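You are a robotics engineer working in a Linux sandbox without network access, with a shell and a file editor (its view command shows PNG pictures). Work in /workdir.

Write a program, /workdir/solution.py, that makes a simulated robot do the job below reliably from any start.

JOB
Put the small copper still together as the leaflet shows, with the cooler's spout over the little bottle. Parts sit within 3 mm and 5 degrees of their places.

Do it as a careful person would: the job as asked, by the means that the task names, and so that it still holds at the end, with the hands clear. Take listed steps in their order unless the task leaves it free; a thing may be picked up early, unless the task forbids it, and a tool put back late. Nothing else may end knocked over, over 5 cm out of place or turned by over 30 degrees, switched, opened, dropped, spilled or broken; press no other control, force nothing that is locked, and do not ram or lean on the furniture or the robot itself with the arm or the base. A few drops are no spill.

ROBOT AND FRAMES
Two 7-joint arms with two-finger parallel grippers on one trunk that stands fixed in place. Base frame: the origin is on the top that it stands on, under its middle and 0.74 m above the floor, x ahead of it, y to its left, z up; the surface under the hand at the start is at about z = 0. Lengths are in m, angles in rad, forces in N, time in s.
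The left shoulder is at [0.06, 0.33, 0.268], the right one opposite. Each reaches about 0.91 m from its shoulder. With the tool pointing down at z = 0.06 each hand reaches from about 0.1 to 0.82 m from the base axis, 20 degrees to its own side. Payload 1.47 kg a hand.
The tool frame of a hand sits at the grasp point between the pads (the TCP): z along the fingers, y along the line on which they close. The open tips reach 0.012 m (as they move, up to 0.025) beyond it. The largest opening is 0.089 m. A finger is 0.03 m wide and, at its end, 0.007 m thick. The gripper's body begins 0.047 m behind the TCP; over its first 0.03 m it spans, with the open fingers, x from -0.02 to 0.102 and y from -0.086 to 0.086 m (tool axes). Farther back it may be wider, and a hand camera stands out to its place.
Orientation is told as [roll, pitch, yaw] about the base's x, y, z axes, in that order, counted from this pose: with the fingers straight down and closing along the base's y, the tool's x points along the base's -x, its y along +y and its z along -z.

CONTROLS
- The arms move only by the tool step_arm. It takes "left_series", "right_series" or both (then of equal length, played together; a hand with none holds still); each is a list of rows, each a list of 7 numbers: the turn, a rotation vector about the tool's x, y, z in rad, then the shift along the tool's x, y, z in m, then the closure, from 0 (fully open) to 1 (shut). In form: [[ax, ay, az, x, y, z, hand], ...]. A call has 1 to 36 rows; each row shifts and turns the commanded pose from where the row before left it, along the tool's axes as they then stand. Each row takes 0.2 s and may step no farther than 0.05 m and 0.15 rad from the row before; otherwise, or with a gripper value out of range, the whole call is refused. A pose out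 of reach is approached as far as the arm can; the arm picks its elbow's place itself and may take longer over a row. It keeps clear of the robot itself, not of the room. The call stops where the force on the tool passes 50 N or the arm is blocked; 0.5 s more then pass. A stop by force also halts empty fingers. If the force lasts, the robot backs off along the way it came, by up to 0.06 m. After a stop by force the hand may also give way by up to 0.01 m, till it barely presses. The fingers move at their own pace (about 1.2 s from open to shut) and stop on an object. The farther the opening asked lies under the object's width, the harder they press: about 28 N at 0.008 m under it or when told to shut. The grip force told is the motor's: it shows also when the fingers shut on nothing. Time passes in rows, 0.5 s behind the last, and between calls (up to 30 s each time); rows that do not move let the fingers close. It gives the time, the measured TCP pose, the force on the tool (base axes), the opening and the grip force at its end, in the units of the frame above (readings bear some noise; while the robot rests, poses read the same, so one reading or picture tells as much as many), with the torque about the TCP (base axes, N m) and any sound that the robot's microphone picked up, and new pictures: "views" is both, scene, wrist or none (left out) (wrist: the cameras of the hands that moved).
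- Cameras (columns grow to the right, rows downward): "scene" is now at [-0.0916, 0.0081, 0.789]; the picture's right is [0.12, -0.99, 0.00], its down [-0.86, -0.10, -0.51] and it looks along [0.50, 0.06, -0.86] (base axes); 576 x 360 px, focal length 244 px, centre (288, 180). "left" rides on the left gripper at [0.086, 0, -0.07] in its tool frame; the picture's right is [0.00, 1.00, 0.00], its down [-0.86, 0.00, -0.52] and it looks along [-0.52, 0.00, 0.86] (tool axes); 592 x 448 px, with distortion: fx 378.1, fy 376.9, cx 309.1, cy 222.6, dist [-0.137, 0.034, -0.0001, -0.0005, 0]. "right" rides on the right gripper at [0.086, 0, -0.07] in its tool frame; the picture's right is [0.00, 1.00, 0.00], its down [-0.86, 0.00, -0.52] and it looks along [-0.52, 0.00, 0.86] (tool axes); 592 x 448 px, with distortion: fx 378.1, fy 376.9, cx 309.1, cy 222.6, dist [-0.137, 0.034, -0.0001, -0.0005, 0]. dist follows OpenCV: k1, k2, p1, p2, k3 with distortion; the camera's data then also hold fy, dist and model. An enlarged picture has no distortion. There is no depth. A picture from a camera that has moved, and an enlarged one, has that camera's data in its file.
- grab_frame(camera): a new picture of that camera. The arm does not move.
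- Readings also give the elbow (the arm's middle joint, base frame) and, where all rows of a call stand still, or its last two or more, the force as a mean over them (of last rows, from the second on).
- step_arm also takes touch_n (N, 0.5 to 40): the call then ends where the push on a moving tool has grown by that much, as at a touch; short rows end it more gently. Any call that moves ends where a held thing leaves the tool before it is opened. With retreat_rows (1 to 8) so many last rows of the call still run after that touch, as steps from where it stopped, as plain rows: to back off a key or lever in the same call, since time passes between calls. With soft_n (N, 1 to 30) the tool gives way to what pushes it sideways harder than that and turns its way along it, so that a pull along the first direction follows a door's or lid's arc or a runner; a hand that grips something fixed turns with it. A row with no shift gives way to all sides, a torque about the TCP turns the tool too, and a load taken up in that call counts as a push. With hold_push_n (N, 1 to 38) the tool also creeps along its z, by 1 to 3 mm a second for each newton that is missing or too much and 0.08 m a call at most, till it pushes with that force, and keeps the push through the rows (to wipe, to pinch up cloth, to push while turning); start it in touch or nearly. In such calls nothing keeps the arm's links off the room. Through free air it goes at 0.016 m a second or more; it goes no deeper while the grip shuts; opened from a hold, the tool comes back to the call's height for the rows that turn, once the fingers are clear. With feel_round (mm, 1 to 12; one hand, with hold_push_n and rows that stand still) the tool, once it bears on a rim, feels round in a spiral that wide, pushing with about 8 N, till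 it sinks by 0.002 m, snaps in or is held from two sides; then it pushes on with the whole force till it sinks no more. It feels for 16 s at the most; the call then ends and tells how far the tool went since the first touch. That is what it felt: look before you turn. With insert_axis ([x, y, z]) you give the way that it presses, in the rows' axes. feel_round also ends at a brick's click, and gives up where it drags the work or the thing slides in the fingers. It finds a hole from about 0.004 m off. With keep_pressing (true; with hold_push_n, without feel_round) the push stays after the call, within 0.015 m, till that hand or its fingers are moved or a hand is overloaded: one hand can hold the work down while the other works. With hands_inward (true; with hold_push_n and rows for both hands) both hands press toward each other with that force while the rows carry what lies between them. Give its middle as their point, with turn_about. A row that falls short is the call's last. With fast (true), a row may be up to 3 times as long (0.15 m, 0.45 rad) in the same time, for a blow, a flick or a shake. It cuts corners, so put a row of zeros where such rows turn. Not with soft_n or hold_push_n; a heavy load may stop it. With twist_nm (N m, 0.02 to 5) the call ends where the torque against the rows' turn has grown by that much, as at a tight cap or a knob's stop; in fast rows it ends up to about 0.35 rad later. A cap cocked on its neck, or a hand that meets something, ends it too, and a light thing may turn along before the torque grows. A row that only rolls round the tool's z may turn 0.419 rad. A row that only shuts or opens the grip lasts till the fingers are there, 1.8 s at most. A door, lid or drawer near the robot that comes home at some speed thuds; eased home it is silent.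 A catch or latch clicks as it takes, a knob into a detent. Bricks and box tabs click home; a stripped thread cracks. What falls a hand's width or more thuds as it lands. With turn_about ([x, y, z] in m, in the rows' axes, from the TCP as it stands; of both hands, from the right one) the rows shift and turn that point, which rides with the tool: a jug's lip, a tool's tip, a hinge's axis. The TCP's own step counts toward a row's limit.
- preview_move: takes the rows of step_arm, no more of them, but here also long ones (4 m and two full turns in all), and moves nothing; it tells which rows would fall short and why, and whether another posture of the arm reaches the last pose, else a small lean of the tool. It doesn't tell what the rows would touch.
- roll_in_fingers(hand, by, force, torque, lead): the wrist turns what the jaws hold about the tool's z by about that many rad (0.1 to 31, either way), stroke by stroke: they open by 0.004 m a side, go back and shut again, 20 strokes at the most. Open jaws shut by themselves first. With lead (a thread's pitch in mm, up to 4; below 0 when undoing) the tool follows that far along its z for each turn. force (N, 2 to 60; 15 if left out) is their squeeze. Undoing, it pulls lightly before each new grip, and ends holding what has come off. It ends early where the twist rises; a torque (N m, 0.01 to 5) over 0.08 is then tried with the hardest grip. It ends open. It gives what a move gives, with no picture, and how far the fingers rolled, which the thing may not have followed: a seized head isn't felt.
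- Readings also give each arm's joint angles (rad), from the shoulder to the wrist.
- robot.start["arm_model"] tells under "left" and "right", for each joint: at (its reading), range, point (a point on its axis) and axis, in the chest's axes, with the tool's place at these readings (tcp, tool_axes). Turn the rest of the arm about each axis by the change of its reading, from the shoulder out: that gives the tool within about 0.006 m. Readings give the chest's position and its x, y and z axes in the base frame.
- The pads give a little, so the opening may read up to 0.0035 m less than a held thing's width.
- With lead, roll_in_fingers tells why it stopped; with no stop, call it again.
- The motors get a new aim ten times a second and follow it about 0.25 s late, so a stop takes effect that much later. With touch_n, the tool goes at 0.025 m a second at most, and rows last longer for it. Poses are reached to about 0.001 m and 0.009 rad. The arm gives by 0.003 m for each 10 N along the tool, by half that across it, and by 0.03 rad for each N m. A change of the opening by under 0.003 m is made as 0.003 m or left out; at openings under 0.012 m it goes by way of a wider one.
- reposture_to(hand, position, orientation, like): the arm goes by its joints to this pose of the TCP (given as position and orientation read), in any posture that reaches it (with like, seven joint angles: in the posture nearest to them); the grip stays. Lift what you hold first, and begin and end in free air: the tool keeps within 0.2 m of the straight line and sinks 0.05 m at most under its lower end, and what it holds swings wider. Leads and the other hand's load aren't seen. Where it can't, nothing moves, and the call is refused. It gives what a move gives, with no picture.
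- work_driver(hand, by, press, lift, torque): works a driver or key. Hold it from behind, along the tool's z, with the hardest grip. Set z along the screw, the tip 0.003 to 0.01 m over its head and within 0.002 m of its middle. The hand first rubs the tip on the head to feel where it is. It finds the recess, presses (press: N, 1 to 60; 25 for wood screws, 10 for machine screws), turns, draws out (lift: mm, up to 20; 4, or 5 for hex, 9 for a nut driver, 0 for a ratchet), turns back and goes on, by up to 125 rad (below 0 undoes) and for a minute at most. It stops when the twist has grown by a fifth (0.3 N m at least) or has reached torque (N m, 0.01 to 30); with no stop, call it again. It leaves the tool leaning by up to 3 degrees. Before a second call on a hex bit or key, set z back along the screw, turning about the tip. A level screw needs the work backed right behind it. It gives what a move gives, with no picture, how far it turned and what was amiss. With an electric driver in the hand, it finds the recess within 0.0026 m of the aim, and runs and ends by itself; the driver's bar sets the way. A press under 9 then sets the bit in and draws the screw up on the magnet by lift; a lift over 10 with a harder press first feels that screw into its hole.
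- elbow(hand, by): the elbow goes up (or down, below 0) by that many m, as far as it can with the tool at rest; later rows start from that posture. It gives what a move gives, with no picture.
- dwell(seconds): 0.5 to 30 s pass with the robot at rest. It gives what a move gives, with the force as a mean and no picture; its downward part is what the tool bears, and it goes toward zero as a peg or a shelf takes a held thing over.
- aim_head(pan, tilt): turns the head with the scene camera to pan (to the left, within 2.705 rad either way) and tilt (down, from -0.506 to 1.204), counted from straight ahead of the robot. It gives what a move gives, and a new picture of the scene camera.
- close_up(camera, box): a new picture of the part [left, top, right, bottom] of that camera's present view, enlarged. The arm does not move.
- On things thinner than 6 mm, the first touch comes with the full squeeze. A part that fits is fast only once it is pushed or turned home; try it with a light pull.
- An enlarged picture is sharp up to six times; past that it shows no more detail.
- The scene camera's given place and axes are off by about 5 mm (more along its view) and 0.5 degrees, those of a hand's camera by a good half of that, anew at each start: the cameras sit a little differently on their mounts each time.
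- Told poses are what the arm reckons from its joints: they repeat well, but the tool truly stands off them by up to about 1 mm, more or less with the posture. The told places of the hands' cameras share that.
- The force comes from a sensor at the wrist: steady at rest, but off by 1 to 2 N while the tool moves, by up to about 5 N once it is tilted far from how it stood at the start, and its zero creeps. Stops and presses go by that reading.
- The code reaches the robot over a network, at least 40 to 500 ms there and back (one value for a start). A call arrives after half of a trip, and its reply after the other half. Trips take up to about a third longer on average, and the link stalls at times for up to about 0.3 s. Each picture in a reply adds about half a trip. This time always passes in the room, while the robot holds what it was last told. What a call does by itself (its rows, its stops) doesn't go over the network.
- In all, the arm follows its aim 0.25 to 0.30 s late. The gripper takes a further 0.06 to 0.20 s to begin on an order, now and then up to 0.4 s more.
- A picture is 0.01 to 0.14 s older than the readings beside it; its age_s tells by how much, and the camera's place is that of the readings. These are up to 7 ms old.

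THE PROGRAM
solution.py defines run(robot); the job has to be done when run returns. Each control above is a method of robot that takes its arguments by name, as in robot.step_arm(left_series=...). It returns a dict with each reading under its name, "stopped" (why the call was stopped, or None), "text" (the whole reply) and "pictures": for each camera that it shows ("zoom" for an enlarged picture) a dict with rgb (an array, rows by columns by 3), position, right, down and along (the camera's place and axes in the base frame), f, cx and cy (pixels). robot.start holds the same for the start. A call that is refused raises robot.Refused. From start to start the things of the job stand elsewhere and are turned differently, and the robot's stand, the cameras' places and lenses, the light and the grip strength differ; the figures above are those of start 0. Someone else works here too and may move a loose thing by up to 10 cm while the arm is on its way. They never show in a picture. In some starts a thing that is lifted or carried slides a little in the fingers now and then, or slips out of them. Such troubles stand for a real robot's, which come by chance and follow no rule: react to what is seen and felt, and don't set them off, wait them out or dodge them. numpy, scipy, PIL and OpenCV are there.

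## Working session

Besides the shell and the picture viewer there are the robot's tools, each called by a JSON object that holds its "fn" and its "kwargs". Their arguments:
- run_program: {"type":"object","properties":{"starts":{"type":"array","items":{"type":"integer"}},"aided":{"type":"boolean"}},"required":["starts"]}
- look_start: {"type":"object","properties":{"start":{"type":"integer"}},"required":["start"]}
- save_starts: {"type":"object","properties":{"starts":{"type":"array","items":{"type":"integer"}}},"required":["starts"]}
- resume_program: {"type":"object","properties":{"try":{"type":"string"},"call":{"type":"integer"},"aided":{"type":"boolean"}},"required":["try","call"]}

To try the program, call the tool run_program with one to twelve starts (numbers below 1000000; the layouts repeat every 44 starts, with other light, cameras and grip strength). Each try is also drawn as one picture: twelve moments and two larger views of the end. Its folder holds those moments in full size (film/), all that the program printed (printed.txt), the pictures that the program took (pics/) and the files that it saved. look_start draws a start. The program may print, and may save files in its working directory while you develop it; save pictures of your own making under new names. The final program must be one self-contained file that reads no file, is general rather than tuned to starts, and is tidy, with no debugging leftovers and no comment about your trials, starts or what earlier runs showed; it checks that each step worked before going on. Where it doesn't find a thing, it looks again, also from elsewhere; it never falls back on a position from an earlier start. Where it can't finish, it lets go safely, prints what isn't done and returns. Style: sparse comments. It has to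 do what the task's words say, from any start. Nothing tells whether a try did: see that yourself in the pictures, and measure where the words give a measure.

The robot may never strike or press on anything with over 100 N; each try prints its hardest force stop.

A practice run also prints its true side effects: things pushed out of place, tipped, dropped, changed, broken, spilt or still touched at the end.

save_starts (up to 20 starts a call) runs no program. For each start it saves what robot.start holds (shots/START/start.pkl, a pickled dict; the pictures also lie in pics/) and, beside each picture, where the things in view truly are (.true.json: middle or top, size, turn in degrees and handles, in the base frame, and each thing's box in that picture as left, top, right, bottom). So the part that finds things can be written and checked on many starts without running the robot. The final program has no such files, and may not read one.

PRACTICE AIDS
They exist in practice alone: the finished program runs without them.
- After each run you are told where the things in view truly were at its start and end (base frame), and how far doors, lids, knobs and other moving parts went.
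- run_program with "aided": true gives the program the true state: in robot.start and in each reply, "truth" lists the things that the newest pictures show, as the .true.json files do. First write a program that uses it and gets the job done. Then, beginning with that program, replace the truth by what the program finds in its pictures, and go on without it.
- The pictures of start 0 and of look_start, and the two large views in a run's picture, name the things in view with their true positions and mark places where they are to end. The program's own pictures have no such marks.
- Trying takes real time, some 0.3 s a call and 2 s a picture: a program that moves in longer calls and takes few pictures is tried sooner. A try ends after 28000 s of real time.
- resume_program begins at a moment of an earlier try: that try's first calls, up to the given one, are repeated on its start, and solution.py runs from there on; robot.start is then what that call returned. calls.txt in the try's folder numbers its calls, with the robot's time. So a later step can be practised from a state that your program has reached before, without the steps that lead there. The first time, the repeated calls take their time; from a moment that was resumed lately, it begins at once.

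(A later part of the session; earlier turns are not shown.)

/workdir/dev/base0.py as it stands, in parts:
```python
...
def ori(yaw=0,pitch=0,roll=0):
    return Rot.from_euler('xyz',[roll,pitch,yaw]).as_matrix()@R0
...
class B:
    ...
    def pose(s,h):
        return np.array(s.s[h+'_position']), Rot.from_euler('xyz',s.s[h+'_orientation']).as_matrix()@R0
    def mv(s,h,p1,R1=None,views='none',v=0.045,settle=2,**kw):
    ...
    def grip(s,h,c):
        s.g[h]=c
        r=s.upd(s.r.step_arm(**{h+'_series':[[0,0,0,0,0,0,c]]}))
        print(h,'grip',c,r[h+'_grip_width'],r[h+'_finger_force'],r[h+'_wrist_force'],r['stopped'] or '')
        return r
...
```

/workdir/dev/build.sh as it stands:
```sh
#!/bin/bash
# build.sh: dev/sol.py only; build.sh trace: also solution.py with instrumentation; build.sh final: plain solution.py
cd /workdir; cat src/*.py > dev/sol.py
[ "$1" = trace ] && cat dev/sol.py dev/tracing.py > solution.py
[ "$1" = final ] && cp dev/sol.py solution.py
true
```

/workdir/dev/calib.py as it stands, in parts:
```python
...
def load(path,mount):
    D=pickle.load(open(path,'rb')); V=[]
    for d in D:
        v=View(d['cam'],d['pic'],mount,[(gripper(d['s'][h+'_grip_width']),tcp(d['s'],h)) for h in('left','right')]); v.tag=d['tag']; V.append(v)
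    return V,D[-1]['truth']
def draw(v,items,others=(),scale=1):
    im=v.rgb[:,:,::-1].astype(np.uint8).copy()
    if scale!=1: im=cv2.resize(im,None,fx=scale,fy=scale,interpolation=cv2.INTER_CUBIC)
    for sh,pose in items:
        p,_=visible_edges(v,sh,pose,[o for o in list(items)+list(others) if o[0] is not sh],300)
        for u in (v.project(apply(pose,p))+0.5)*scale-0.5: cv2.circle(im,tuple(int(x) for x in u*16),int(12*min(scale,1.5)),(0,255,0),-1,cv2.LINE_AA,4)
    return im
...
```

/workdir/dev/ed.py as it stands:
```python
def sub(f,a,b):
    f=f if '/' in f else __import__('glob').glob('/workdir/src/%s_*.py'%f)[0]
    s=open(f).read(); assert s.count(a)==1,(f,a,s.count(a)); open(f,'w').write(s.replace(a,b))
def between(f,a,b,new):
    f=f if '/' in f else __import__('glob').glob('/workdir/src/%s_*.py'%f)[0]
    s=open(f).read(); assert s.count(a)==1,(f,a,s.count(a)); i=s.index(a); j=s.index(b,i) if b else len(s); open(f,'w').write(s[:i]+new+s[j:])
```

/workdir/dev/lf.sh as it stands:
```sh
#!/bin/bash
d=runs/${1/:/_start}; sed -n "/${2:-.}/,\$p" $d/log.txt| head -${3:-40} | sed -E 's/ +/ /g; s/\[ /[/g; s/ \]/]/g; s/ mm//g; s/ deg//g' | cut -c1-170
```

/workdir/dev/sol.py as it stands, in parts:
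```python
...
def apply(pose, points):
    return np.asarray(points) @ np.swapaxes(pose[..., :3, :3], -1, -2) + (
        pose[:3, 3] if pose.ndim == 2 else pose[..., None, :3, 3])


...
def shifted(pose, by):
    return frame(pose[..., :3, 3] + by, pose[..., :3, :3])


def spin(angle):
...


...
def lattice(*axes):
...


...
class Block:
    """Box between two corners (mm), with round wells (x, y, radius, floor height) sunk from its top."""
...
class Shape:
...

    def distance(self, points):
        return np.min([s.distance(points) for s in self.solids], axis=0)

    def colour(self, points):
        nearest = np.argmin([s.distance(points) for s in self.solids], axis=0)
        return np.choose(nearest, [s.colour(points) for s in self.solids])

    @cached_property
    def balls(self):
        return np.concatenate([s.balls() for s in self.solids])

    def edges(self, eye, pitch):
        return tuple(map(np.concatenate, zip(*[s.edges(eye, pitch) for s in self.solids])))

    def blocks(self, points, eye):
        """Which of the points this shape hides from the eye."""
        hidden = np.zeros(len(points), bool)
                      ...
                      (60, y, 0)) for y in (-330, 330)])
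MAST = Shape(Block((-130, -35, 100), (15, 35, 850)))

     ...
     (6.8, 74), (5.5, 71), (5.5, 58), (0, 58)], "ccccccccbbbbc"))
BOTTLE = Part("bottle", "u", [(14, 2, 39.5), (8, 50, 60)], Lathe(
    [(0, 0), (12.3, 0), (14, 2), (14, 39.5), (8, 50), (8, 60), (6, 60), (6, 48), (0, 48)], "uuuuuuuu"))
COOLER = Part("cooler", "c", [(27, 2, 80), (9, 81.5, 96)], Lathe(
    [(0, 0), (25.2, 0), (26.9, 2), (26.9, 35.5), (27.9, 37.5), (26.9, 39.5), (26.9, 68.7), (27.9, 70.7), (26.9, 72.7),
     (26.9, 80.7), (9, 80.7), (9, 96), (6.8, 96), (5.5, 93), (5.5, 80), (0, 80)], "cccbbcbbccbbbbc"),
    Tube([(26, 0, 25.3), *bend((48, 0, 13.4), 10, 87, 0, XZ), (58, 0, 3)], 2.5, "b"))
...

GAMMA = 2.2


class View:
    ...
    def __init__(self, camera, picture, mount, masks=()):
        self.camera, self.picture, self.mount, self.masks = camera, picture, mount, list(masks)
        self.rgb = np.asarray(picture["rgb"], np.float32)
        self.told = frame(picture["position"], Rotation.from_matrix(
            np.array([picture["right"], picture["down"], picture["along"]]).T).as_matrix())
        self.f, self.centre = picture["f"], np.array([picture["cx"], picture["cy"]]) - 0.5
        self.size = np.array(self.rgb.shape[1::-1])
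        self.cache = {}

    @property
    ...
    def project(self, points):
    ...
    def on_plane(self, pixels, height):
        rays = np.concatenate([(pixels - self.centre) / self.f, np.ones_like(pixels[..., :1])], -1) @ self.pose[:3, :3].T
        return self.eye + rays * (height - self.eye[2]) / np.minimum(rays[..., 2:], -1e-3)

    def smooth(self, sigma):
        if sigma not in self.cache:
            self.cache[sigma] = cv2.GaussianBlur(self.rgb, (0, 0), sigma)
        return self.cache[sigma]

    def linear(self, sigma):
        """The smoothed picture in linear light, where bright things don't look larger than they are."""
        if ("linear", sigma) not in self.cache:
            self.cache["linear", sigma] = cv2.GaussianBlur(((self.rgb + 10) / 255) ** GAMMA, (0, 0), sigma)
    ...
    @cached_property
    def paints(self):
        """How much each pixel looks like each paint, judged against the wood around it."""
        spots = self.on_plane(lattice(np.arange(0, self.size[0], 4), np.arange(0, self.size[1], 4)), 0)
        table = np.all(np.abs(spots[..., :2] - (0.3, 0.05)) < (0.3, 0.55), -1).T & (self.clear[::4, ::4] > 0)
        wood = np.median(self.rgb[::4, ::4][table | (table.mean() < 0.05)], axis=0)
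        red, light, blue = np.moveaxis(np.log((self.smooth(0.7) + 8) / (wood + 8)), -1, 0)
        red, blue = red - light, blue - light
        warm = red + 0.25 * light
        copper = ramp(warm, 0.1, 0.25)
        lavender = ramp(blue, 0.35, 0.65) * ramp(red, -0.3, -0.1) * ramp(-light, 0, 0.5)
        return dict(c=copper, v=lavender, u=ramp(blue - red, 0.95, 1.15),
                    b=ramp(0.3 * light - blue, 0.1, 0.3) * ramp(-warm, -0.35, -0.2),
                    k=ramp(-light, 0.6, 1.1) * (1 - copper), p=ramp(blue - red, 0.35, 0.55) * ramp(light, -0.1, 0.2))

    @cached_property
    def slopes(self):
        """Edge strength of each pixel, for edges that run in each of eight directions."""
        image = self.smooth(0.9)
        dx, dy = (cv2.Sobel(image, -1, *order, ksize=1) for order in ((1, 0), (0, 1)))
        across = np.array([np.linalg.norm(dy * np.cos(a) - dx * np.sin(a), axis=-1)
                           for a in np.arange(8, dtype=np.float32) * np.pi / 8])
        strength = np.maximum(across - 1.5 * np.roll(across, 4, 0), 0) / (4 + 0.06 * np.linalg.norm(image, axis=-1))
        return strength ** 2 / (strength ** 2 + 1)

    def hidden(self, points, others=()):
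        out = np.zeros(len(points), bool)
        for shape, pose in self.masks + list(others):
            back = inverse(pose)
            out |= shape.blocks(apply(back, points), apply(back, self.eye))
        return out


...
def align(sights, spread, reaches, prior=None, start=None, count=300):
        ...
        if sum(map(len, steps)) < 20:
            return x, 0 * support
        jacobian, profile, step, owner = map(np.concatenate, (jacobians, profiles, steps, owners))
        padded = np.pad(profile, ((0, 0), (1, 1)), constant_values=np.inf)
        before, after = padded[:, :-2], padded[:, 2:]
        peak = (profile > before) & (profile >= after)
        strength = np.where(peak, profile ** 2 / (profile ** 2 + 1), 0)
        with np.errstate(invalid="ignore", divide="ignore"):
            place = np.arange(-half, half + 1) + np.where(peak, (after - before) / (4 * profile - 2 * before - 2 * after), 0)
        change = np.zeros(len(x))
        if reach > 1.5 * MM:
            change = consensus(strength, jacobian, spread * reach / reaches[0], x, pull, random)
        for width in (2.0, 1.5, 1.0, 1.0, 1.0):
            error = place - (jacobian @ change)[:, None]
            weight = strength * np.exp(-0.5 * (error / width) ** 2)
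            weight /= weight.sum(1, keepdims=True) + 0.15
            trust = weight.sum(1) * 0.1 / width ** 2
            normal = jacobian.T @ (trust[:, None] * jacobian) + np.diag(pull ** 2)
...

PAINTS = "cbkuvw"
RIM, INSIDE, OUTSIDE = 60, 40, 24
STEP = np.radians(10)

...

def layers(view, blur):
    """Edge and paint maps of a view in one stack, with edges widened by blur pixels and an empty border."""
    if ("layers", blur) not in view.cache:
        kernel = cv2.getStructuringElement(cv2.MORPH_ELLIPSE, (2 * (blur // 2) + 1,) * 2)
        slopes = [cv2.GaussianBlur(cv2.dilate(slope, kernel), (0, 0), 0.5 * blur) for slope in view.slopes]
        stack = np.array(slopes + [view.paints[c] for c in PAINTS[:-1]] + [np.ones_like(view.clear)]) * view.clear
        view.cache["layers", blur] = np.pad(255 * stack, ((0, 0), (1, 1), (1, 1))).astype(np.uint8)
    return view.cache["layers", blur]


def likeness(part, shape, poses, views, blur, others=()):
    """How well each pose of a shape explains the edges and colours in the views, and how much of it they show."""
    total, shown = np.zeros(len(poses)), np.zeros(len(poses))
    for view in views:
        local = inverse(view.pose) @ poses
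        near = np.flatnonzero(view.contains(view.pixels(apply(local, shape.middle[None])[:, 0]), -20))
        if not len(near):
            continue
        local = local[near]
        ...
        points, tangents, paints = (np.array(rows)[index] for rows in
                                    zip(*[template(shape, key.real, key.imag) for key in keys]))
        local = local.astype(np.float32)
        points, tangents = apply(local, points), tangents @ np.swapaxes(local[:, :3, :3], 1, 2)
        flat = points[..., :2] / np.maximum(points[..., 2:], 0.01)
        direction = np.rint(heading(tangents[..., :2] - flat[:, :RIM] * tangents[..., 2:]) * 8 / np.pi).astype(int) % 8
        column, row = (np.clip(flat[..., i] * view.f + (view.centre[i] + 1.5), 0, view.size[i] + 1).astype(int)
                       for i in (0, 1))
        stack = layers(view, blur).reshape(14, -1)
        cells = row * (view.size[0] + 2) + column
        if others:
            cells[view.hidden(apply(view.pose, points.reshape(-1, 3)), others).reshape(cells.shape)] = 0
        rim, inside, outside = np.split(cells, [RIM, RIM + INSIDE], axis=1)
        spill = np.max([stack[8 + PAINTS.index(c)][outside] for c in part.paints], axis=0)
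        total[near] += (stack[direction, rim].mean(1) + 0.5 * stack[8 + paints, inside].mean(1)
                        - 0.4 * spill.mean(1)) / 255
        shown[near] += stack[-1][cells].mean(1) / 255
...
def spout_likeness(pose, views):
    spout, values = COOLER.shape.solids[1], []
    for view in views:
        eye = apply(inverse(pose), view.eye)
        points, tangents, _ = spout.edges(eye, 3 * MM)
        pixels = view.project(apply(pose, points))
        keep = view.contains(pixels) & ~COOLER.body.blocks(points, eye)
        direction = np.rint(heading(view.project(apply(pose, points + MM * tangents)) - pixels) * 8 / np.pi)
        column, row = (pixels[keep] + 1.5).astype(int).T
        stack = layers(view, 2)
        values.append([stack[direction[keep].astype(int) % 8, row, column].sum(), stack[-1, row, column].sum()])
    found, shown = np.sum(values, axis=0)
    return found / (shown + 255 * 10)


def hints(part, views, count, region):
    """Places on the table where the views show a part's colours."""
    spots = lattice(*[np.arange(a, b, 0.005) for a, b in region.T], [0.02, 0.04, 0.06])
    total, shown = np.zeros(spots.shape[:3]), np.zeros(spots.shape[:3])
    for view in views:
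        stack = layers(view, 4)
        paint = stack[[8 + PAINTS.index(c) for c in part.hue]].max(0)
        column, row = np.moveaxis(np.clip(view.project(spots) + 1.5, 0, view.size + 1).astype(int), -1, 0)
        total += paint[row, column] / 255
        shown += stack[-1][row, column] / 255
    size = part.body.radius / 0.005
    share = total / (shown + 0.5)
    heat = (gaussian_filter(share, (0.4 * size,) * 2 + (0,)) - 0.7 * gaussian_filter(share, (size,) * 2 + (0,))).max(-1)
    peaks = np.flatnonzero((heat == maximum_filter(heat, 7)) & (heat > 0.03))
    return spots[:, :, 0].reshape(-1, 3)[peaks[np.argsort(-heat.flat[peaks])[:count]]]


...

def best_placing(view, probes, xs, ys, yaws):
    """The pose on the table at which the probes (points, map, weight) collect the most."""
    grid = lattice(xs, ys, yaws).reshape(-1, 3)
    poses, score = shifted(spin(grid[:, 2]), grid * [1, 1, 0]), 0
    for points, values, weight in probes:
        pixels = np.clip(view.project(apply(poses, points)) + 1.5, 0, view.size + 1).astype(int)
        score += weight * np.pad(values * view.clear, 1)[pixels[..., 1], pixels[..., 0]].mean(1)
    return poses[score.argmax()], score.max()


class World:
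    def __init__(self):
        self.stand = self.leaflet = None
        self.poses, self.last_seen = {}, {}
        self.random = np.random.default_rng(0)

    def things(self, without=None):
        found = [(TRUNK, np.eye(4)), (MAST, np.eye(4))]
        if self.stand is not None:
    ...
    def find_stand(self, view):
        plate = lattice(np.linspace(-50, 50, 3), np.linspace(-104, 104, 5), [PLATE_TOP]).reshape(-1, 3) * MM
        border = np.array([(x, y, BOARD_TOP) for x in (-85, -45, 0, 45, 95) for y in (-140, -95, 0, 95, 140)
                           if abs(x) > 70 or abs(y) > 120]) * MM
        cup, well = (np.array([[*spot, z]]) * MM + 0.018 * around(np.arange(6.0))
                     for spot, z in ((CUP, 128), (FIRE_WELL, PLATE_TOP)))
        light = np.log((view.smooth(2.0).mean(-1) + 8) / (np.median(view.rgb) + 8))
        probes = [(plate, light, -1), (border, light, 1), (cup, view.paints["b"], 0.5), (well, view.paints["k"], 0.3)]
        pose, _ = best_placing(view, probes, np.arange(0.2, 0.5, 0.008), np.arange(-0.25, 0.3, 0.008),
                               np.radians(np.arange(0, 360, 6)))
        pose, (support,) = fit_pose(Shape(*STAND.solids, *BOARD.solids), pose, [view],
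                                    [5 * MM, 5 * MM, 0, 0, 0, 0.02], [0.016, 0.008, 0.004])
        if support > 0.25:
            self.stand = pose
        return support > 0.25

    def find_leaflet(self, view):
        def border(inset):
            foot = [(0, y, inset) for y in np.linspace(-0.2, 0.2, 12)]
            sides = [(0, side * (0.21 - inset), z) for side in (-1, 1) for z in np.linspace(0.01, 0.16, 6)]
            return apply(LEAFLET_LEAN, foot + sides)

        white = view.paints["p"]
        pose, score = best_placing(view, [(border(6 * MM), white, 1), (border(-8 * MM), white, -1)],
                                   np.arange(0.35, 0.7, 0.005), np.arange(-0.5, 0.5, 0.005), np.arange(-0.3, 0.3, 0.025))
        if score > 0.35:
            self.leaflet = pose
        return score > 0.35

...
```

```bash
cd /workdir && bash dev/lf.sh 013:14 "PLAN burner" 7; bash dev/lf.sh 013:14 "PLAN head" 18;  bash dev/lf.sh 013:19 "PLAN burner" 36 | grep -v grip
```

```text
 260 23 PLAN burner 14s r w10 c3.0 pick (249 274 65) lean 1 to -142 cam -164 place (309 125 70) lean 0 to -180 cam -165
 262 24 grip r 30 ->30.1 F [0.4 -0.1 0.]
 269 25 go r 28 (248 273 140) lean 1 to -142 cam -164 off [1. 0.3 0.2] [0.1 0.2 -0.2] F [0.2 -0.2 0.] w30.1 
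 272 26 refine #10 burner sup 0.29 0.54 (249.1 274.4 13.5) tilt 0.7 to -159 moved [-1.1 -0.5 1.2] [-0.7 0.5 -0.] |err [-1.1 -0.7 1.2] tilt 0 yaw 44.0
 288 27 go r 8 {'touch_n': 8} (248 273 420) lean 1 to -142 cam -164 off [1.5 -0.2 -54.] [0. -0.1 -0.2] F [0.4 -0.1 0.] w30.1 SHORT
 288 27 REPOSTURE right
 301 30 go l 13 (300 237 419) lean 14 to 90 cam -90 off [-0.8 0.3 0.4] [0.1 -0.1 -0.2] F [0.2 0.4 0.1] w88.7 
 788 147 PLAN head 4s l w18 c1.0 pick (429 105 95) lean 1 to 17 cam 13 place (309 125 265) lean 0 to -180 cam 15
 790 148 grip l 38 ->38.0 F [0.2 0.3 0.3]
 795 149 go l 19 (429 105 170) lean 1 to 17 cam 13 off [0.5 0.5 -0.6] [0.3 -0.1 0.5] F [0.1 0.2 0.6] w38.0 
 797 150 refine #47 head sup 0.52 0.50 (428.8 104.7 12.0) tilt 0.4 to -171 moved [1.2 0.2 -0.9] [0.3 -1.1 0.] |err [0.6 -0.3 -0.] tilt 0 yaw 76.0
 799 151 go l 1 (428 105 159) lean 0 to -171 cam 13 off [0.5 -0.1 0.2] [-0.1 -0.1 0.4] F [0.2 0.2 0.2] w38.0 
 802 152 go l 2 {'touch_n': 5} (428 105 94) lean 0 to -171 cam 13 off [0.2 0.4 -0.4] [-0.1 -0.1 0.4] F [0.1 0.2 0.4] w38.0 
 805 153 grip l 0 ->16.7 F [0.4 0. 0.9]
 808 154 go l 1 (428 105 124) lean 0 to -171 cam 13 off [0.4 0.7 -0.5] [-0.1 -0.1 0.5] F [0.3 0.3 -0.2] w13.1 
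 809 155 STOP step_arm stopped in row 1 (left hand): the held thing left the tool
 809 155 go l 42 {'touch_n': 4} (428 105 0) lean 0 to -171 cam 13 off [0.7 0.5 123.9] [-0.1 -0.1 0.4] F [0.3 0.2 0.1] w0.0 SHORT
 811 156 grip l 38 ->38.0 F [0.2 0.2 0.3]
 815 157 go l 2 {'touch_n': 12} (428 105 199) lean 1 to -179 cam 14 off [0.1 0.2 0.] [0. 0. 0.] F [0.3 0.2 0.3] w38.0 
 823 159 go l 19 (280 550 400) lean 0 to -180 cam -94 off [-0.4 0. 0.3] [-0.2 0.2 -0.1] F [0.1 0.1 0.4] w38.0 
 825 160 refine #48 head sup 0.13 0.14 (427.4 104.5 36.0) tilt 1.4 to -57 moved [-2.3 -0.6 -5.4] [1.2 1.3 0.] |err [-4.1 -0.3 24.] tilt 0 yaw 79.0
 825 160 PUT head NOT SEATED lost
 831 162 go l 13 (300 237 419) lean 14 to 90 cam -90 off [-0. -0.1 0.4] [-0. -0.1 -0.1] F [0.2 0.3 0.4] w38.0 
 838 164 go l 16 (396 55 361) lean 14 to 172 cam -8 off [0.2 -0.3 -0.1] [-0.1 0. 0.2] F [0.1 0.3 0.6] w38.0 
 845 166 go l 16 (330 -2 361) lean 14 to 90 cam -90 off [1. -0.6 -0.3] [-0. 0. 0.2] F [0.4 0.4 0.4] w38.0 
 336 23 PLAN burner 41s r w35 c4.0 pick (175 236 42) lean 19 to -102 cam -30 place (167 203 33) lean 30 to 15 cam 15 STAGING
 351 26 go r 38 (170 212 113) lean 19 to -102 cam -30 off [0.2 0.3 -0.4] [-0.2 -0. 0.] F [-0.2 0.1 0.3] w54.7 
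 353 27 refine #10 burner sup 0.52 0.51 (182.8 242.2 7.1) tilt 30.1 to 179 moved [0.6 -1.2 -1.] [-1.5 -0.9 -0.8] |err [-0.1 -0.5 -0.1] tilt 29 yaw 145.0
 355 28 go r 1 (169 217 103) lean 17 to -107 cam -31 off [0.7 0.1 0.5] [-0. -0.1 -0.2] F [-0.8 0.5 -0.3] w54.7 
 359 29 go r 2 {'touch_n': 5} (175 235 41) lean 17 to -107 cam -31 off [0.1 0.3 0.2] [-0. -0.1 -0.2] F [0. 0.3 0.] w54.7 
 365 31 go r 1 (175 235 71) lean 17 to -107 cam -31 off [-0.6 0.3 -0.] [-0.1 -0. -0.2] F [0. 0.4 -0.4] w34.7 
 378 32 STOP step_arm stopped in row 12 (right hand): TOUCH
 378 32 go r 24 {'touch_n': 4} (175 235 0) lean 17 to -107 cam -31 off [-0.3 -0.1 41.] [-0. -0.1 -0.2] F [0. 0.5 0.7] w34.7 SHORT
 386 34 go r 2 {'touch_n': 12} (168 214 113) lean 17 to -107 cam -31 off [0.3 -0.4 -0.3] [0. 0. 0.] F [0. 0.2 0.2] w54.4 
 399 36 go r 32 (280 -550 400) lean 0 to -180 cam 94 off [3.1 0.6 -1.] [-0. 0.3 0.2] F [-0.2 0.2 0.2] w54.4 
 401 37 refine #11 burner sup 0.46 0.52 (182.2 242.1 6.5) tilt 29.2 to 179 moved [-0.3 -0.1 -0.9] [0.3 0.9 0.1] |err [-0.4 -0.8 -0.5] tilt 28 yaw 145.0
 401 37 PUT burner NOT SEATED [-127.3 117.3 -11.4] [1.3 -29.2 -6.4]
 403 38 stock pipe 0.88 cool 0.92 bott 1.10 head 1.01 colu 1.00 boil 1.09 drum 1.00 burn 1.06 | undone 8
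 434 38 PLAN burner 31s l w35 c6.0 pick (176 235 37) lean 26 to -70 cam 153 place (238 313 42) lean 45 to 45 cam -135 STAGING
 445 40 go l 28 (187 204 104) lean 26 to -70 cam 153 off [-2.2 0.6 0.2] [0.3 0.1 0.1] F [-0.1 0.2 0.1] w54.7 
 447 41 refine #14 burner sup 0.58 0.43 (181.8 243.1 8.0) tilt 28.3 to -180 moved [-0.5 1.1 1.5] [0.5 0.9 0.3] |err [-0.5 0.1 1.1] tilt 28 yaw 145.0
 449 42 go l 1 (187 209 96) lean 27 to -69 cam 153 off [-1.7 0.1 -0.] [0.1 0.1 0.1] F [-0.4 0. 0.1] w54.7 
 454 43 go l 2 {'touch_n': 5} (176 236 38) lean 27 to -69 cam 153 off [-1.9 0.1 0.3] [0. 0.1 -0.] F [0.3 -0.4 0.] w54.7 
 459 45 go l 1 (176 236 68) lean 27 to -69 cam 153 off [-1.6 0.2 0.4] [0. 0.1 -0.] F [-0.2 -0.1 -0.7] w34.7 
 467 46 go l 17 (238 313 72) lean 45 to 45 cam -135 off [-1.6 0.3 0.1] [-0. -0.1 -0.2] F [-0.5 -0.3 -0.4] w34.7 
 470 47 gauge #15 burner sup 0.65 in tool [-1.5 0.8 -0.7] [0.1 0. 0.1] |err [-1. 0. 1.3] tilt 0 yaw -130.0
 472 48 go l 1 (238 311 72) lean 45 to 45 cam -135 off [-2.5 -0.1 0.1] [-0.2 -0.2 -0.2] F [-0.5 -0.1 -0.4] w34.7 
 475 49 go l 1 {'touch_n': 5} (238 311 61) lean 45 to 45 cam -135 off [-2.4 0.7 0.2] [0.3 0.2 -0.1] F [-0.4 0.1 -0.2] w34.7 
 482 50 STOP step_arm stopped in row 15 (left hand): TOUCH
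 482 50 go l 17 {'touch_n': 4} (238 311 36) lean 45 to 45 cam -135 off [-1.3 0.6 7.2] [0.2 0.2 -0.1] F [0. 0.4 0.7] w34.7 SHORT
 482 50 lower True [-1.3 0.6 1.2] [0.2 0.2 -0.1] F [0. 0.4 0.7]
 489 52 go l 2 {'touch_n': 12} (274 349 96) lean 45 to 44 cam -135 off [-1.2 -0.1 -0.3] [0.1 -0.1 -0.] F [-0.4 0.1 0.2] w54.7 
 497 54 go l 15 (280 550 400) lean 0 to -180 cam -94 off [-2. 0.7 -0.6] [-0.1 -0.1 0.2] F [-0.2 0.2 0.2] w54.7 
 499 55 refine #16 burner sup 0.50 0.35 (228.5 305.0 11.8) tilt 0.1 to -84 moved [-0.2 -0.7 -1.4] [-0.1 -0.2 -0.] |err [-0.5 -0.1 -0.5] tilt 0 yaw -130.0
 499 55 PUT burner NOT SEATED [-81.1 180.2 -6.1] [0.1 -0.1 74.9]
```

```bash
cd /workdir && python3 -c "
import json,glob
for t in json.load(open(glob.glob('shots/3/pics/*scene.true.json')[0])): print(t)
" | cut -c1-220; bash dev/lf.sh 013:8 "refine #26" 9; grep -h -A1 "SHORT" runs/01[123]*/log.txt | grep -B1 -A1 -E "go . [0-9]+  .*SHORT" | head; grep -h "the commanded" -r runs/00*/printed.txt | head -3 | cut -c1-300
```

```text
time_s
things
 510 74 refine #26 burner sup 0.42 0.54 (248.6 -106.3 11.8) tilt 0.3 to 68 moved [-0.4 0.1 -0.4] [0.2 0.4 -0.] |err [-0.4 -0.2 -0.5] tilt 0 yaw -162.0
 512 75 go l 1 (249 -106 129) lean 0 to 68 cam -1 off [-1.2 -0.9 1.6] [-0.4 -0.1 -0.] F [-0.2 0.3 -0.6] w30.0 
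 517 76 go l 2 {'touch_n': 5} (249 -106 64) lean 0 to 68 cam -1 off [-1. -0.7 1.] [-0.3 -0.1 -0.] F [-0.1 0.5 -0.6] w30.0 
 518 77 grip l 0 ->0.0 F [-0.1 0.5 -0.5]
 521 78 grip l 30 ->30.0 F [-0.1 0.4 -0.6]
 526 79 go l 2 {'touch_n': 12} (249 -106 139) lean 0 to 68 cam -1 off [-1.5 -0.7 1.] [-0.1 -0.1 -0.] F [0.4 0.4 -0.6] w30.0 
 543 80 go l 8 {'touch_n': 8} (249 -106 420) lean 0 to 68 cam -1 off [-1.8 0.4 1.4] [-0.1 -0.1 0.1] F [0. 0.1 -0.9] w30.0 
 543 80 REPOSTURE left
 556 83 go l 13 (300 237 419) lean 14 to 90 cam -90 off [0.3 0. -0.] [0.1 0.1 0.2] F [-0.2 -0.1 -0.5] w30.0 
left [0.255 0.088 0.042] got [0.2541 0.0886 0.0415] err 0.0012 0.003 F [-0.2, 0.0, 0.2] [-0.02, -0.02, -0.01] w 0.0344 stopped in row 3 (left hand): the force on the tool changed by as much as was asked; the commanded pose now lies on the row's line, as far along as the tool got
```

```bash
cd /workdir && python3 -c "
import json,glob
for t in json.load(open(glob.glob('shots/3/pics/*scene.true.json')[0]))['things']: print(t)
" | cut -c1-200; cat dev/base0.py | head -50
```

```text
{'name': 'spirit burner', 'centre': [0.46, 0.138, 0.034], 'size': [0.035, 0.035, 0.043], 'yaw': -31.0, 'tilt': 0, 'foot_top_z': [0.012, 0.055], 'box': [257, 147, 267, 158]}
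{'name': 'fire drum', 'centre': [0.292, 0.439, 0.036], 'size': [0.058, 0.057, 0.055], 'yaw': 2.0, 'tilt': 23, 'foot_top_z': [-0.001, 0.073], 'box': [148, 176, 175, 200]}
{'name': 'copper boiler', 'centre': [0.448, 0.256, 0.054], 'size': [0.09, 0.09, 0.084], 'yaw': 165.0, 'tilt': 0, 'foot_top_z': [0.012, 0.096], 'box': [213, 134, 241, 162]}
{'name': 'brass lavender column', 'centre': [0.223, 0.275, 0.033], 'size': [0.053, 0.053, 0.052], 'yaw': 3.0, 'tilt': 26, 'foot_top_z': [-0.003, 0.068], 'box': [196, 203, 218, 221]}
{'name': 'copper onion head', 'centre': [0.266, -0.113, 0.049], 'size': [0.058, 0.058, 0.074], 'yaw': 41.0, 'tilt': 0, 'foot_top_z': [0.012, 0.086], 'box': [326, 197, 346, 216]}
{'name': 'little bottle', 'centre': [0.29, -0.18, 0.042], 'size': [0.028, 0.027, 0.06], 'yaw': -90.0, 'tilt': 0, 'foot_top_z': [0.012, 0.072], 'box': [352, 193, 363, 208]}
{'name': 'copper cooler', 'centre': [0.313, -0.25, 0.06], 'size': [0.055, 0.09, 0.096], 'yaw': -90.0, 'tilt': 0, 'foot_top_z': [0.012, 0.108], 'box': [369, 175, 394, 211]}
{'name': 'swan neck pipe', 'centre': [0.44, -0.185, 0.061], 'size': [0.144, 0.018, 0.098], 'yaw': -90.0, 'tilt': 0, 'foot_top_z': [0.011, 0.11], 'box': [337, 146, 382, 162]}
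{'name': 'still stand', 'centre': [0.355, 0.065, 0.072], 'size': [0.23, 0.124, 0.12], 'yaw': -90.0, 'tilt': 0, 'foot_top_z': [0.012, 0.132], 'box': [243, 148, 316, 201]}
{'name': 'still board', 'centre': [0.365, 0.065, 0.032], 'size': [0.72, 0.25, 0.064], 'yaw': -90.0, 'tilt': 0, 'foot_top_z': [0.0, 0.064], 'box': [165, 144, 394, 222]}
{'name': 'still leaflet', 'centre': [0.624, -0.24, 0.133], 'size': [0.42, 0.193, 0.265], 'yaw': -87.0, 'tilt': 0, 'foot_top_z': [0.0, 0.265], 'box': [311, 55, 451, 148]}
import numpy as np, pickle, json
from scipy.spatial.transform import Rotation as Rot
R0=np.diag([-1.,1,-1])
CAMP=np.array([0.086,0,-0.07]); CAMR=np.array([[0,1,0],[-0.8561,0,-0.5168],[-0.5168,0,0.8561]]).T
def ori(yaw=0,pitch=0,roll=0):
    return Rot.from_euler('xyz',[roll,pitch,yaw]).as_matrix()@R0
def rows(p,R,p1,R1,g,v=0.045,w=0.14):
    rv=Rot.from_matrix(R.T@R1).as_rotvec()
    n=int(max(np.linalg.norm(p1-p)/v,np.linalg.norm(rv)/w))+1
    out=[]
    for i in range(n):
        out.append([*(rv/n),*(R.T@(p1-p)/n),g])
        R=R@Rot.from_rotvec(rv/n).as_matrix()
    return [[float(x) for x in r] for r in out]
class B:
    def __init__(s,robot):
        s.r=robot; s.s=robot.start; s.g={'left':0,'right':0}; s.T={}; s.upd(s.s); s.log=[]
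        s.cmd={h:s.pose(h) for h in s.g}
    def upd(s,r):
        if 'left_position' in r: s.s=r
        for t in r.get('truth') or []: s.T[t['name']]=t
        return r
    def pose(s,h):
        return np.array(s.s[h+'_position']), Rot.from_euler('xyz',s.s[h+'_orientation']).as_matrix()@R0
    def mv(s,h,p1,R1=None,views='none',v=0.045,settle=2,**kw):
        p,R=s.cmd[h]
        R1=R if R1 is None else R1
        p1=np.array(p1,float)
        rs=rows(p,R,p1,R1,s.g[h],v)+[[0,0,0,0,0,0,s.g[h]]]*settle
        while rs:
            r=s.upd(s.r.step_arm(**{h+'_series':rs[:36]},views=views if len(rs)<=36 else 'none',**kw)); rs=rs[36:]
            if r['stopped']: break
        s.cmd[h]=(p1,R1)
        q,Q=s.pose(h)
        err=np.linalg.norm(q-p1); ae=Rot.from_matrix(Q.T@R1).magnitude()
        if r['stopped'] or err>0.004 or ae>0.03: s.cmd[h]=(q,Q)
        print(h,p1.round(4),'got',q,'err %.4f %.3f'%(err,ae),'F',r[h+'_wrist_force'],r[h+'_torque'],'w',r[h+'_grip_width'],r['stopped'] or '')
        return r
    def grip(s,h,c):
        s.g[h]=c
        r=s.upd(s.r.step_arm(**{h+'_series':[[0,0,0,0,0,0,c]]}))
        print(h,'grip',c,r[h+'_grip_width'],r[h+'_finger_force'],r[h+'_wrist_force'],r['stopped'] or '')
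        return r
    def look(s,h,t,d,yaw,pitch,rad=None,tag=''):
        R=ori(yaw,pitch); t=np.array(t,float)
        c=t-d*(R@CAMR[:,2]); s.mv(h,c-R@CAMP,R)
        if rad: return s.zoom(h,t,rad,tag)
    def zoom(s,h,t,rad,tag=''):
        p,R=s.pose(h); x=(R@CAMR).T@(np.array(t)-p-R@CAMP)
        u=309+378*x[0]/x[2]; v=222.6+377*x[1]/x[2]; k=378*rad/x[2]
```

```bash
cd /workdir && cp dev/base0.py solution.py && cat >> solution.py <<'E'
def run(robot):
    b=B(robot); c=np.array(b.T['still stand']['centre']); print(c)
    b.grip('left',1)
    b.mv('left',[c[0]-0.09,c[1],0.2],ori(0)); b.mv('left',[c[0]-0.09,c[1],0.047])
    b.mv('left',[c[0]-0.05,c[1],0.047],v=0.004,touch_n=20)
    b.mv('left',[c[0]-0.1,c[1],0.047]); b.mv('left',[c[0]-0.1,c[1]+.2,0.3],views='scene'); print(b.T['still stand'])
E
```

```text
(no output)
```

{"fn": "run_program", "kwargs": {"starts": [3], "aided": true}}

```text
start 3: the program ran to its end; ended at 13 s after 6 calls; force stops 0; side effects: none; picture: runs/014_start3/film.png
truly, at the start (base frame, m): spirit burner middle [0.46, 0.138, 0.034], turned -31.0 degrees; fire drum middle [0.292, 0.439, 0.036], turned 2.0 degrees; copper boiler middle [0.448, 0.256, 0.054], turned 165.0 degrees; brass lavender column middle [0.223, 0.275, 0.033], turned 3.0 degrees; copper onion head middle [0.266, -0.113, 0.049], turned 41.0 degrees; little bottle middle [0.29, -0.18, 0.042], turned -90.0 degrees; copper cooler middle [0.313, -0.25, 0.06], turned -90.0 degrees; swan neck pipe middle [0.44, -0.185, 0.061], turned -90.0 degrees; still stand middle [0.355, 0.065, 0.072], turned -90.0 degrees; still board middle [0.365, 0.065, 0.032], turned -90.0 degrees; still leaflet middle [0.624, -0.24, 0.133], turned -87.0 degrees
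truly, at the end (base frame, m): spirit burner middle [0.46, 0.138, 0.034], turned -31.0 degrees; fire drum middle [0.292, 0.439, 0.036], turned 2.0 degrees; copper boiler middle [0.448, 0.256, 0.054], turned 165.0 degrees; brass lavender column middle [0.223, 0.275, 0.033], turned 3.0 degrees; copper onion head middle [0.266, -0.113, 0.049], turned 41.0 degrees; little bottle middle [0.29, -0.18, 0.042], turned -90.0 degrees; copper cooler middle [0.313, -0.25, 0.06], turned -90.0 degrees; swan neck pipe middle [0.44, -0.185, 0.061], turned -90.0 degrees; still leaflet middle [0.624, -0.24, 0.133], turned -87.0 degrees; still stand middle [0.375, 0.064, 0.072], turned -91.0 degrees; still board middle [0.365, 0.065, 0.032], turned -90.0 degrees
[0.355 0.065 0.072]
left grip 1 0.0 22.4 [-0.2, 0.1, 0.2] 
left [0.265 0.065 0.2  ] got [0.2644 0.0649 0.2004] err 0.0007 0.003 F [-0.2, 0.1, -0.2] [-0.01, -0.03, 0.0] w 0.0 
left [0.265 0.065 0.047] got [0.2647 0.0647 0.0468] err 0.0005 0.003 F [-0.1, 0.1, 0.0] [-0.01, -0.03, -0.01] w 0.0 
left [0.305 0.065 0.047] got [0.2988 0.066  0.0465] err 0.0063 0.012 F [-12.2, 1.2, 3.9] [0.01, 0.11, -0.03] w 0.0 
left [0.255 0.065 0.047] got [0.262  0.0637 0.0471] err 0.0071 0.015 F [0.1, 0.1, -0.1] [-0.01, 0.01, 0.0] w 0.0 
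left [0.255 0.265 0.3  ] got [0.2544 0.2644 0.3003] err 0.0009 0.000 F [-0.1, 0.0, -0.1] [0.0, -0.01, -0.01] w 0.0 
{'name': 'still stand', 'centre': [0.375, 0.064, 0.072], 'size': [0.23, 0.124, 0.12], 'yaw': -91.0, 'tilt': 0, 'foot_top_z': [0.012, 0.132]}
```

```bash
cd /workdir && cp dev/base0.py solution.py && cat >> solution.py <<'E'
def run(robot):
    b=B(robot)
    b.mv('left',[0.5,0.33,0.35],ori(0))
    r=b.mv('left',[0.5,0.33,0.75],ori(0)); print(r['text'][:400])
    p,R=b.pose('left'); b.mv('left',p-[0,0,0.05]); p,R=b.pose('left'); b.mv('left',p-[0,0,0.15])
    p,R=b.pose('left'); r=b.mv('left',p,ori(-1.5)); print(r['text'][:400])
    p,R=b.pose('left'); b.mv('left',p,R@Rot.from_rotvec([0,0,-0.3]).as_matrix()); print(b.s['left_orientation'])
E
```

```text
(no output)
```

{"fn": "run_program", "kwargs": {"starts": [3], "aided": true}}

```text
start 3: the program ran to its end; ended at 11 s after 6 calls; force stops 0; side effects: none; picture: runs/015_start3/film.png
truly, at the start (base frame, m): spirit burner middle [0.46, 0.138, 0.034], turned -31.0 degrees; fire drum middle [0.292, 0.439, 0.036], turned 2.0 degrees; copper boiler middle [0.448, 0.256, 0.054], turned 165.0 degrees; brass lavender column middle [0.223, 0.275, 0.033], turned 3.0 degrees; copper onion head middle [0.266, -0.113, 0.049], turned 41.0 degrees; little bottle middle [0.29, -0.18, 0.042], turned -90.0 degrees; copper cooler middle [0.313, -0.25, 0.06], turned -90.0 degrees; swan neck pipe middle [0.44, -0.185, 0.061], turned -90.0 degrees; still stand middle [0.355, 0.065, 0.072], turned -90.0 degrees; still board middle [0.365, 0.065, 0.032], turned -90.0 degrees; still leaflet middle [0.624, -0.24, 0.133], turned -87.0 degrees
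truly, at the end (base frame, m): spirit burner middle [0.46, 0.138, 0.034], turned -31.0 degrees; fire drum middle [0.292, 0.439, 0.036], turned 2.0 degrees; copper boiler middle [0.448, 0.256, 0.054], turned 165.0 degrees; brass lavender column middle [0.223, 0.275, 0.033], turned 3.0 degrees; copper onion head middle [0.266, -0.113, 0.049], turned 41.0 degrees; little bottle middle [0.29, -0.18, 0.042], turned -90.0 degrees; copper cooler middle [0.313, -0.25, 0.06], turned -90.0 degrees; swan neck pipe middle [0.44, -0.185, 0.061], turned -90.0 degrees; still leaflet middle [0.624, -0.24, 0.133], turned -87.0 degrees; still stand middle [0.355, 0.065, 0.072], turned -90.0 degrees; still board middle [0.365, 0.065, 0.032], turned -90.0 degrees; egg timer dial middle [0.9, 0.288, 0.184], turned to 0.0 degrees (shut 0.0, open 300.0)
truly, parts that move: egg timer dial turns from 0 (shut) to 300 (open) degrees: 0 at the start, 0 to 0 on the way, 0 at the end
left [0.5  0.33 0.35] got [0.4994 0.3306 0.3495] err 0.0010 0.003 F [-0.2, 0.2, 0.1] [-0.02, -0.03, 0.0] w 0.0888 
left [0.5  0.33 0.75] got [0.4997 0.3307 0.5567] err 0.1933 0.002 F [0.0, 0.3, -0.4] [-0.02, 0.01, 0.0] w 0.0888 
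t: 4.1
left_position: [0.4997, 0.3307, 0.5567]
left_orientation: [0.0, -0.002, 0.0]
left_wrist_force: [0.0, 0.3, -0.4]
left_torque: [-0.02, 0.01, 0.0]
left_grip_width: 0.0888
left_finger_force: 0.1
left_joint angles: [2.714, -0.471, -1.984, 0.497, -0.618, 2.339, -2.915]
left_elbow: [0.2179, 0.349, 0.5199]
left hand out of reach, approached as far as the arm can: row 5 (row 5: the arm is stretched;
left [0.4997 0.3307 0.5067] got [0.4991 0.3307 0.5064] err 0.0007 0.003 F [-0.2, 0.4, -0.2] [-0.05, -0.03, -0.01] w 0.0888 
left [0.4991 0.3307 0.3564] got [0.4989 0.3304 0.356 ] err 0.0005 0.002 F [-0.1, 0.1, -0.1] [-0.01, -0.02, 0.0] w 0.0888 
left [0.4989 0.3304 0.356 ] got [0.4991 0.331  0.3555] err 0.0008 0.564 F [-0.2, 0.3, 0.2] [-0.03, -0.03, 0.0] w 0.0888 
t: 9.8
left_position: [0.4991, 0.331, 0.3555]
left_orientation: [-0.005, 0.0, -0.936]
left_wrist_force: [-0.2, 0.3, 0.2]
left_torque: [-0.03, -0.03, 0.0]
left_grip_width: 0.0888
left_finger_force: 0.0
left_joint angles: [2.491, -1.623, -0.492, 1.658, -1.508, 2.648, -3.06]
left_elbow: [0.31, 0.4892, 0.2992]
left hand out of reach, approached as far as the arm can: row 8 (row 8: joint 7 at its end (
left [0.4991 0.331  0.3555] got [0.4989 0.331  0.3557] err 0.0003 0.003 F [-0.1, 0.1, 0.0] [-0.01, -0.02, 0.0] w 0.0888 
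[-0.005, 0.002, -0.639]
```

```bash
cd /workdir/dev && cat > /tmp/e.py <<'E'
import sys; sys.path.insert(0,'/workdir/dev')
from ed import *
# ---- models
sub('b',"""[(0, 0), (25.2, 0), (26.9, 2), (26.9, 35.5), (27.9, 37.5), (26.9, 39.5), (26.9, 68.7), (27.9, 70.7), (26.9, 72.7),
     (26.9, 80.7), (9, 80.7), (9, 96), (6.8, 96), (5.5, 93), (5.5, 80), (0, 80)], "cccbbcbbccbbbbc"),""",
"""[(0, 0), (25.4, 0), (27.2, 2), (27.2, 36.3), (28, 38), (27.2, 39.7), (27.2, 69.3), (28, 71), (27.2, 72.7),
     (27.2, 79.2), (8.8, 79.2), (8.8, 96.2), (6.8, 96.2), (5.8, 93), (5.8, 80), (0, 80)], "cccbbcbbccbbbbc"),""")
sub('b','[(27, 2, 80), (9, 81.5, 96)]','[(27.2, 2, 79), (9, 80, 96)]')
sub('b','(14, 39.5), (8, 50), (8, 60)','(14, 39.5), (8, 51), (8, 60)')
sub('b','[(14, 2, 39.5), (8, 50, 60)]','[(14, 2, 39.5), (8, 51, 60)]')
sub('b','MAST = Shape(Block((-130, -35, 100), (15, 35, 850)))','MAST = Shape(Block((-130, -35, 100), (15, 35, 300)), Block((-180, -35, 300), (-40, 35, 850)))')
# ---- views: less memory
sub('c','GAMMA = 2.2\n','GAMMA = 2.2\nLINEAR = ((np.arange(256, dtype=np.float32) + 10) / 255) ** GAMMA\n')
sub('c','np.asarray(picture["rgb"], np.float32)','np.asarray(picture["rgb"], np.uint8)')
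sub('c','        self.cache = {}\n','        self.cache = {}\n')
between('c','    def smooth(self, sigma):','    @cached_property\n    def clear','''    def smooth(self, sigma):
        return cv2.GaussianBlur(self.rgb.astype(np.float32), (0, 0), sigma)

    def linear(self, sigma):
        """The smoothed picture in linear light, where bright things don't look larger than they are."""
        return cv2.GaussianBlur(LINEAR[self.rgb], (0, 0), sigma)

''')
sub('c','    @cached_property\n    def paints','    def paints')
sub('c','wood = np.median(self.rgb[::4, ::4][table | (table.mean() < 0.05)], axis=0)','wood = np.median(self.rgb[::4, ::4][table | (table.mean() < 0.05)], axis=0).astype(np.float32)')
sub('c','    @cached_property\n    def slopes','    def slopes')
sub('c','''        rays = np.concatenate([(pixels - self.centre) / self.f, np.ones_like(pixels[..., :1])], -1) @ self.pose[:3, :3].T
''','''        rays = np.concatenate([(pixels - self.centre) / self.f, np.ones_like(pixels[..., :1])], -1)
        rays = rays @ self.pose[:3, :3].T
''')
sub('c','''    def hidden(self, points''','''    def layers(self, blur):
        """Edge and paint maps in one stack, with edges widened by blur pixels and an empty border."""
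        if not self.cache:
            paints = self.paints()
            maps = [*self.slopes(), *(paints[c] for c in PAINTS[:-1]), np.ones_like(self.clear)]
            self.cache[0] = np.array([255 * layer for layer in maps]).astype(np.uint8)
        if blur not in self.cache:
            stack = self.cache[0].copy()
            kernel = cv2.getStructuringElement(cv2.MORPH_ELLIPSE, (2 * (blur // 2) + 1,) * 2)
            stack[:8] = [cv2.GaussianBlur(cv2.dilate(slope, kernel), (0, 0), 0.5 * blur) for slope in stack[:8]]
            self.cache[blur] = np.pad(stack * self.clear, ((0, 0), (1, 1), (1, 1)))
        return self.cache[blur]

    def hidden(self, points''')
sub('c','GAMMA = 2.2\n','PAINTS = "cbkuvw"\nGAMMA = 2.2\n')
sub('d','PAINTS = "cbkuvw"\n','')
between('d','def layers(view, blur):','def likeness','')
sub('d','layers(view, blur).reshape','view.layers(blur).reshape'); sub('d','layers(view, 2)','view.layers(2)'); sub('d','layers(view, 4)','view.layers(4)')
sub('c','''            place = np.arange(-half, half + 1) + np.where(peak, (after - before) / (4 * profile - 2 * before - 2 * after), 0)
''','''            vertex = (after - before) / (4 * profile - 2 * before - 2 * after)
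        place = np.arange(-half, half + 1) + np.where(peak, vertex, 0)
''')
between('g','def best_placing','class World','''def best_placing(view, probes, xs, ys, yaws):
    """The pose on the table at which the probes (points, map, weight) collect the most, and how much."""
    spots, best = lattice(xs, ys, [0]).reshape(-1, 3), (None, -np.inf)
    for yaw in yaws:
        poses, score = shifted(spin(yaw), spots), 0
        for points, values, weight in probes:
            pixels = np.clip(view.project(apply(poses, points)) + 1.5, 0, view.size + 1).astype(int)
            score += weight * np.pad(values * view.clear, 1)[pixels[..., 1], pixels[..., 0]].mean(1)
        if score.max() > best[1]:
            best = poses[score.argmax()], score.max()
    return best


''')
sub('g','''        probes = [(plate, light, -1), (border, light, 1), (cup, view.paints["b"], 0.5), (well, view.paints["k"], 0.3)]''','''        paints = view.paints()
        probes = [(plate, light, -1), (border, light, 1), (cup, paints["b"], 0.5), (well, paints["k"], 0.3)]''')
sub('g','view.paints["p"]','view.paints()["p"]')
E
python3 /tmp/e.py; cd ..; bash dev/build.sh; sed -i 's/im=v.rgb\[:,:,::-1\].astype(np.uint8).copy()/im=v.rgb[:,:,::-1].copy()/' dev/calib.py; python3 dev/mem.py
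```

```text
import 78 79 0.0s
load 148 112 0.4s
stand 148 115 0.7s
leaflet 148 115 1.2s
calib 148 118 0.8s
search 335 176 17.4s
['pipe', 'drum', 'boiler', 'column', 'bottle', 'head', 'burner', 'cooler']
plan burner 335 222 12.9s
plan head 335 214 33.1s
plan boiler 335 214 0.6s
```

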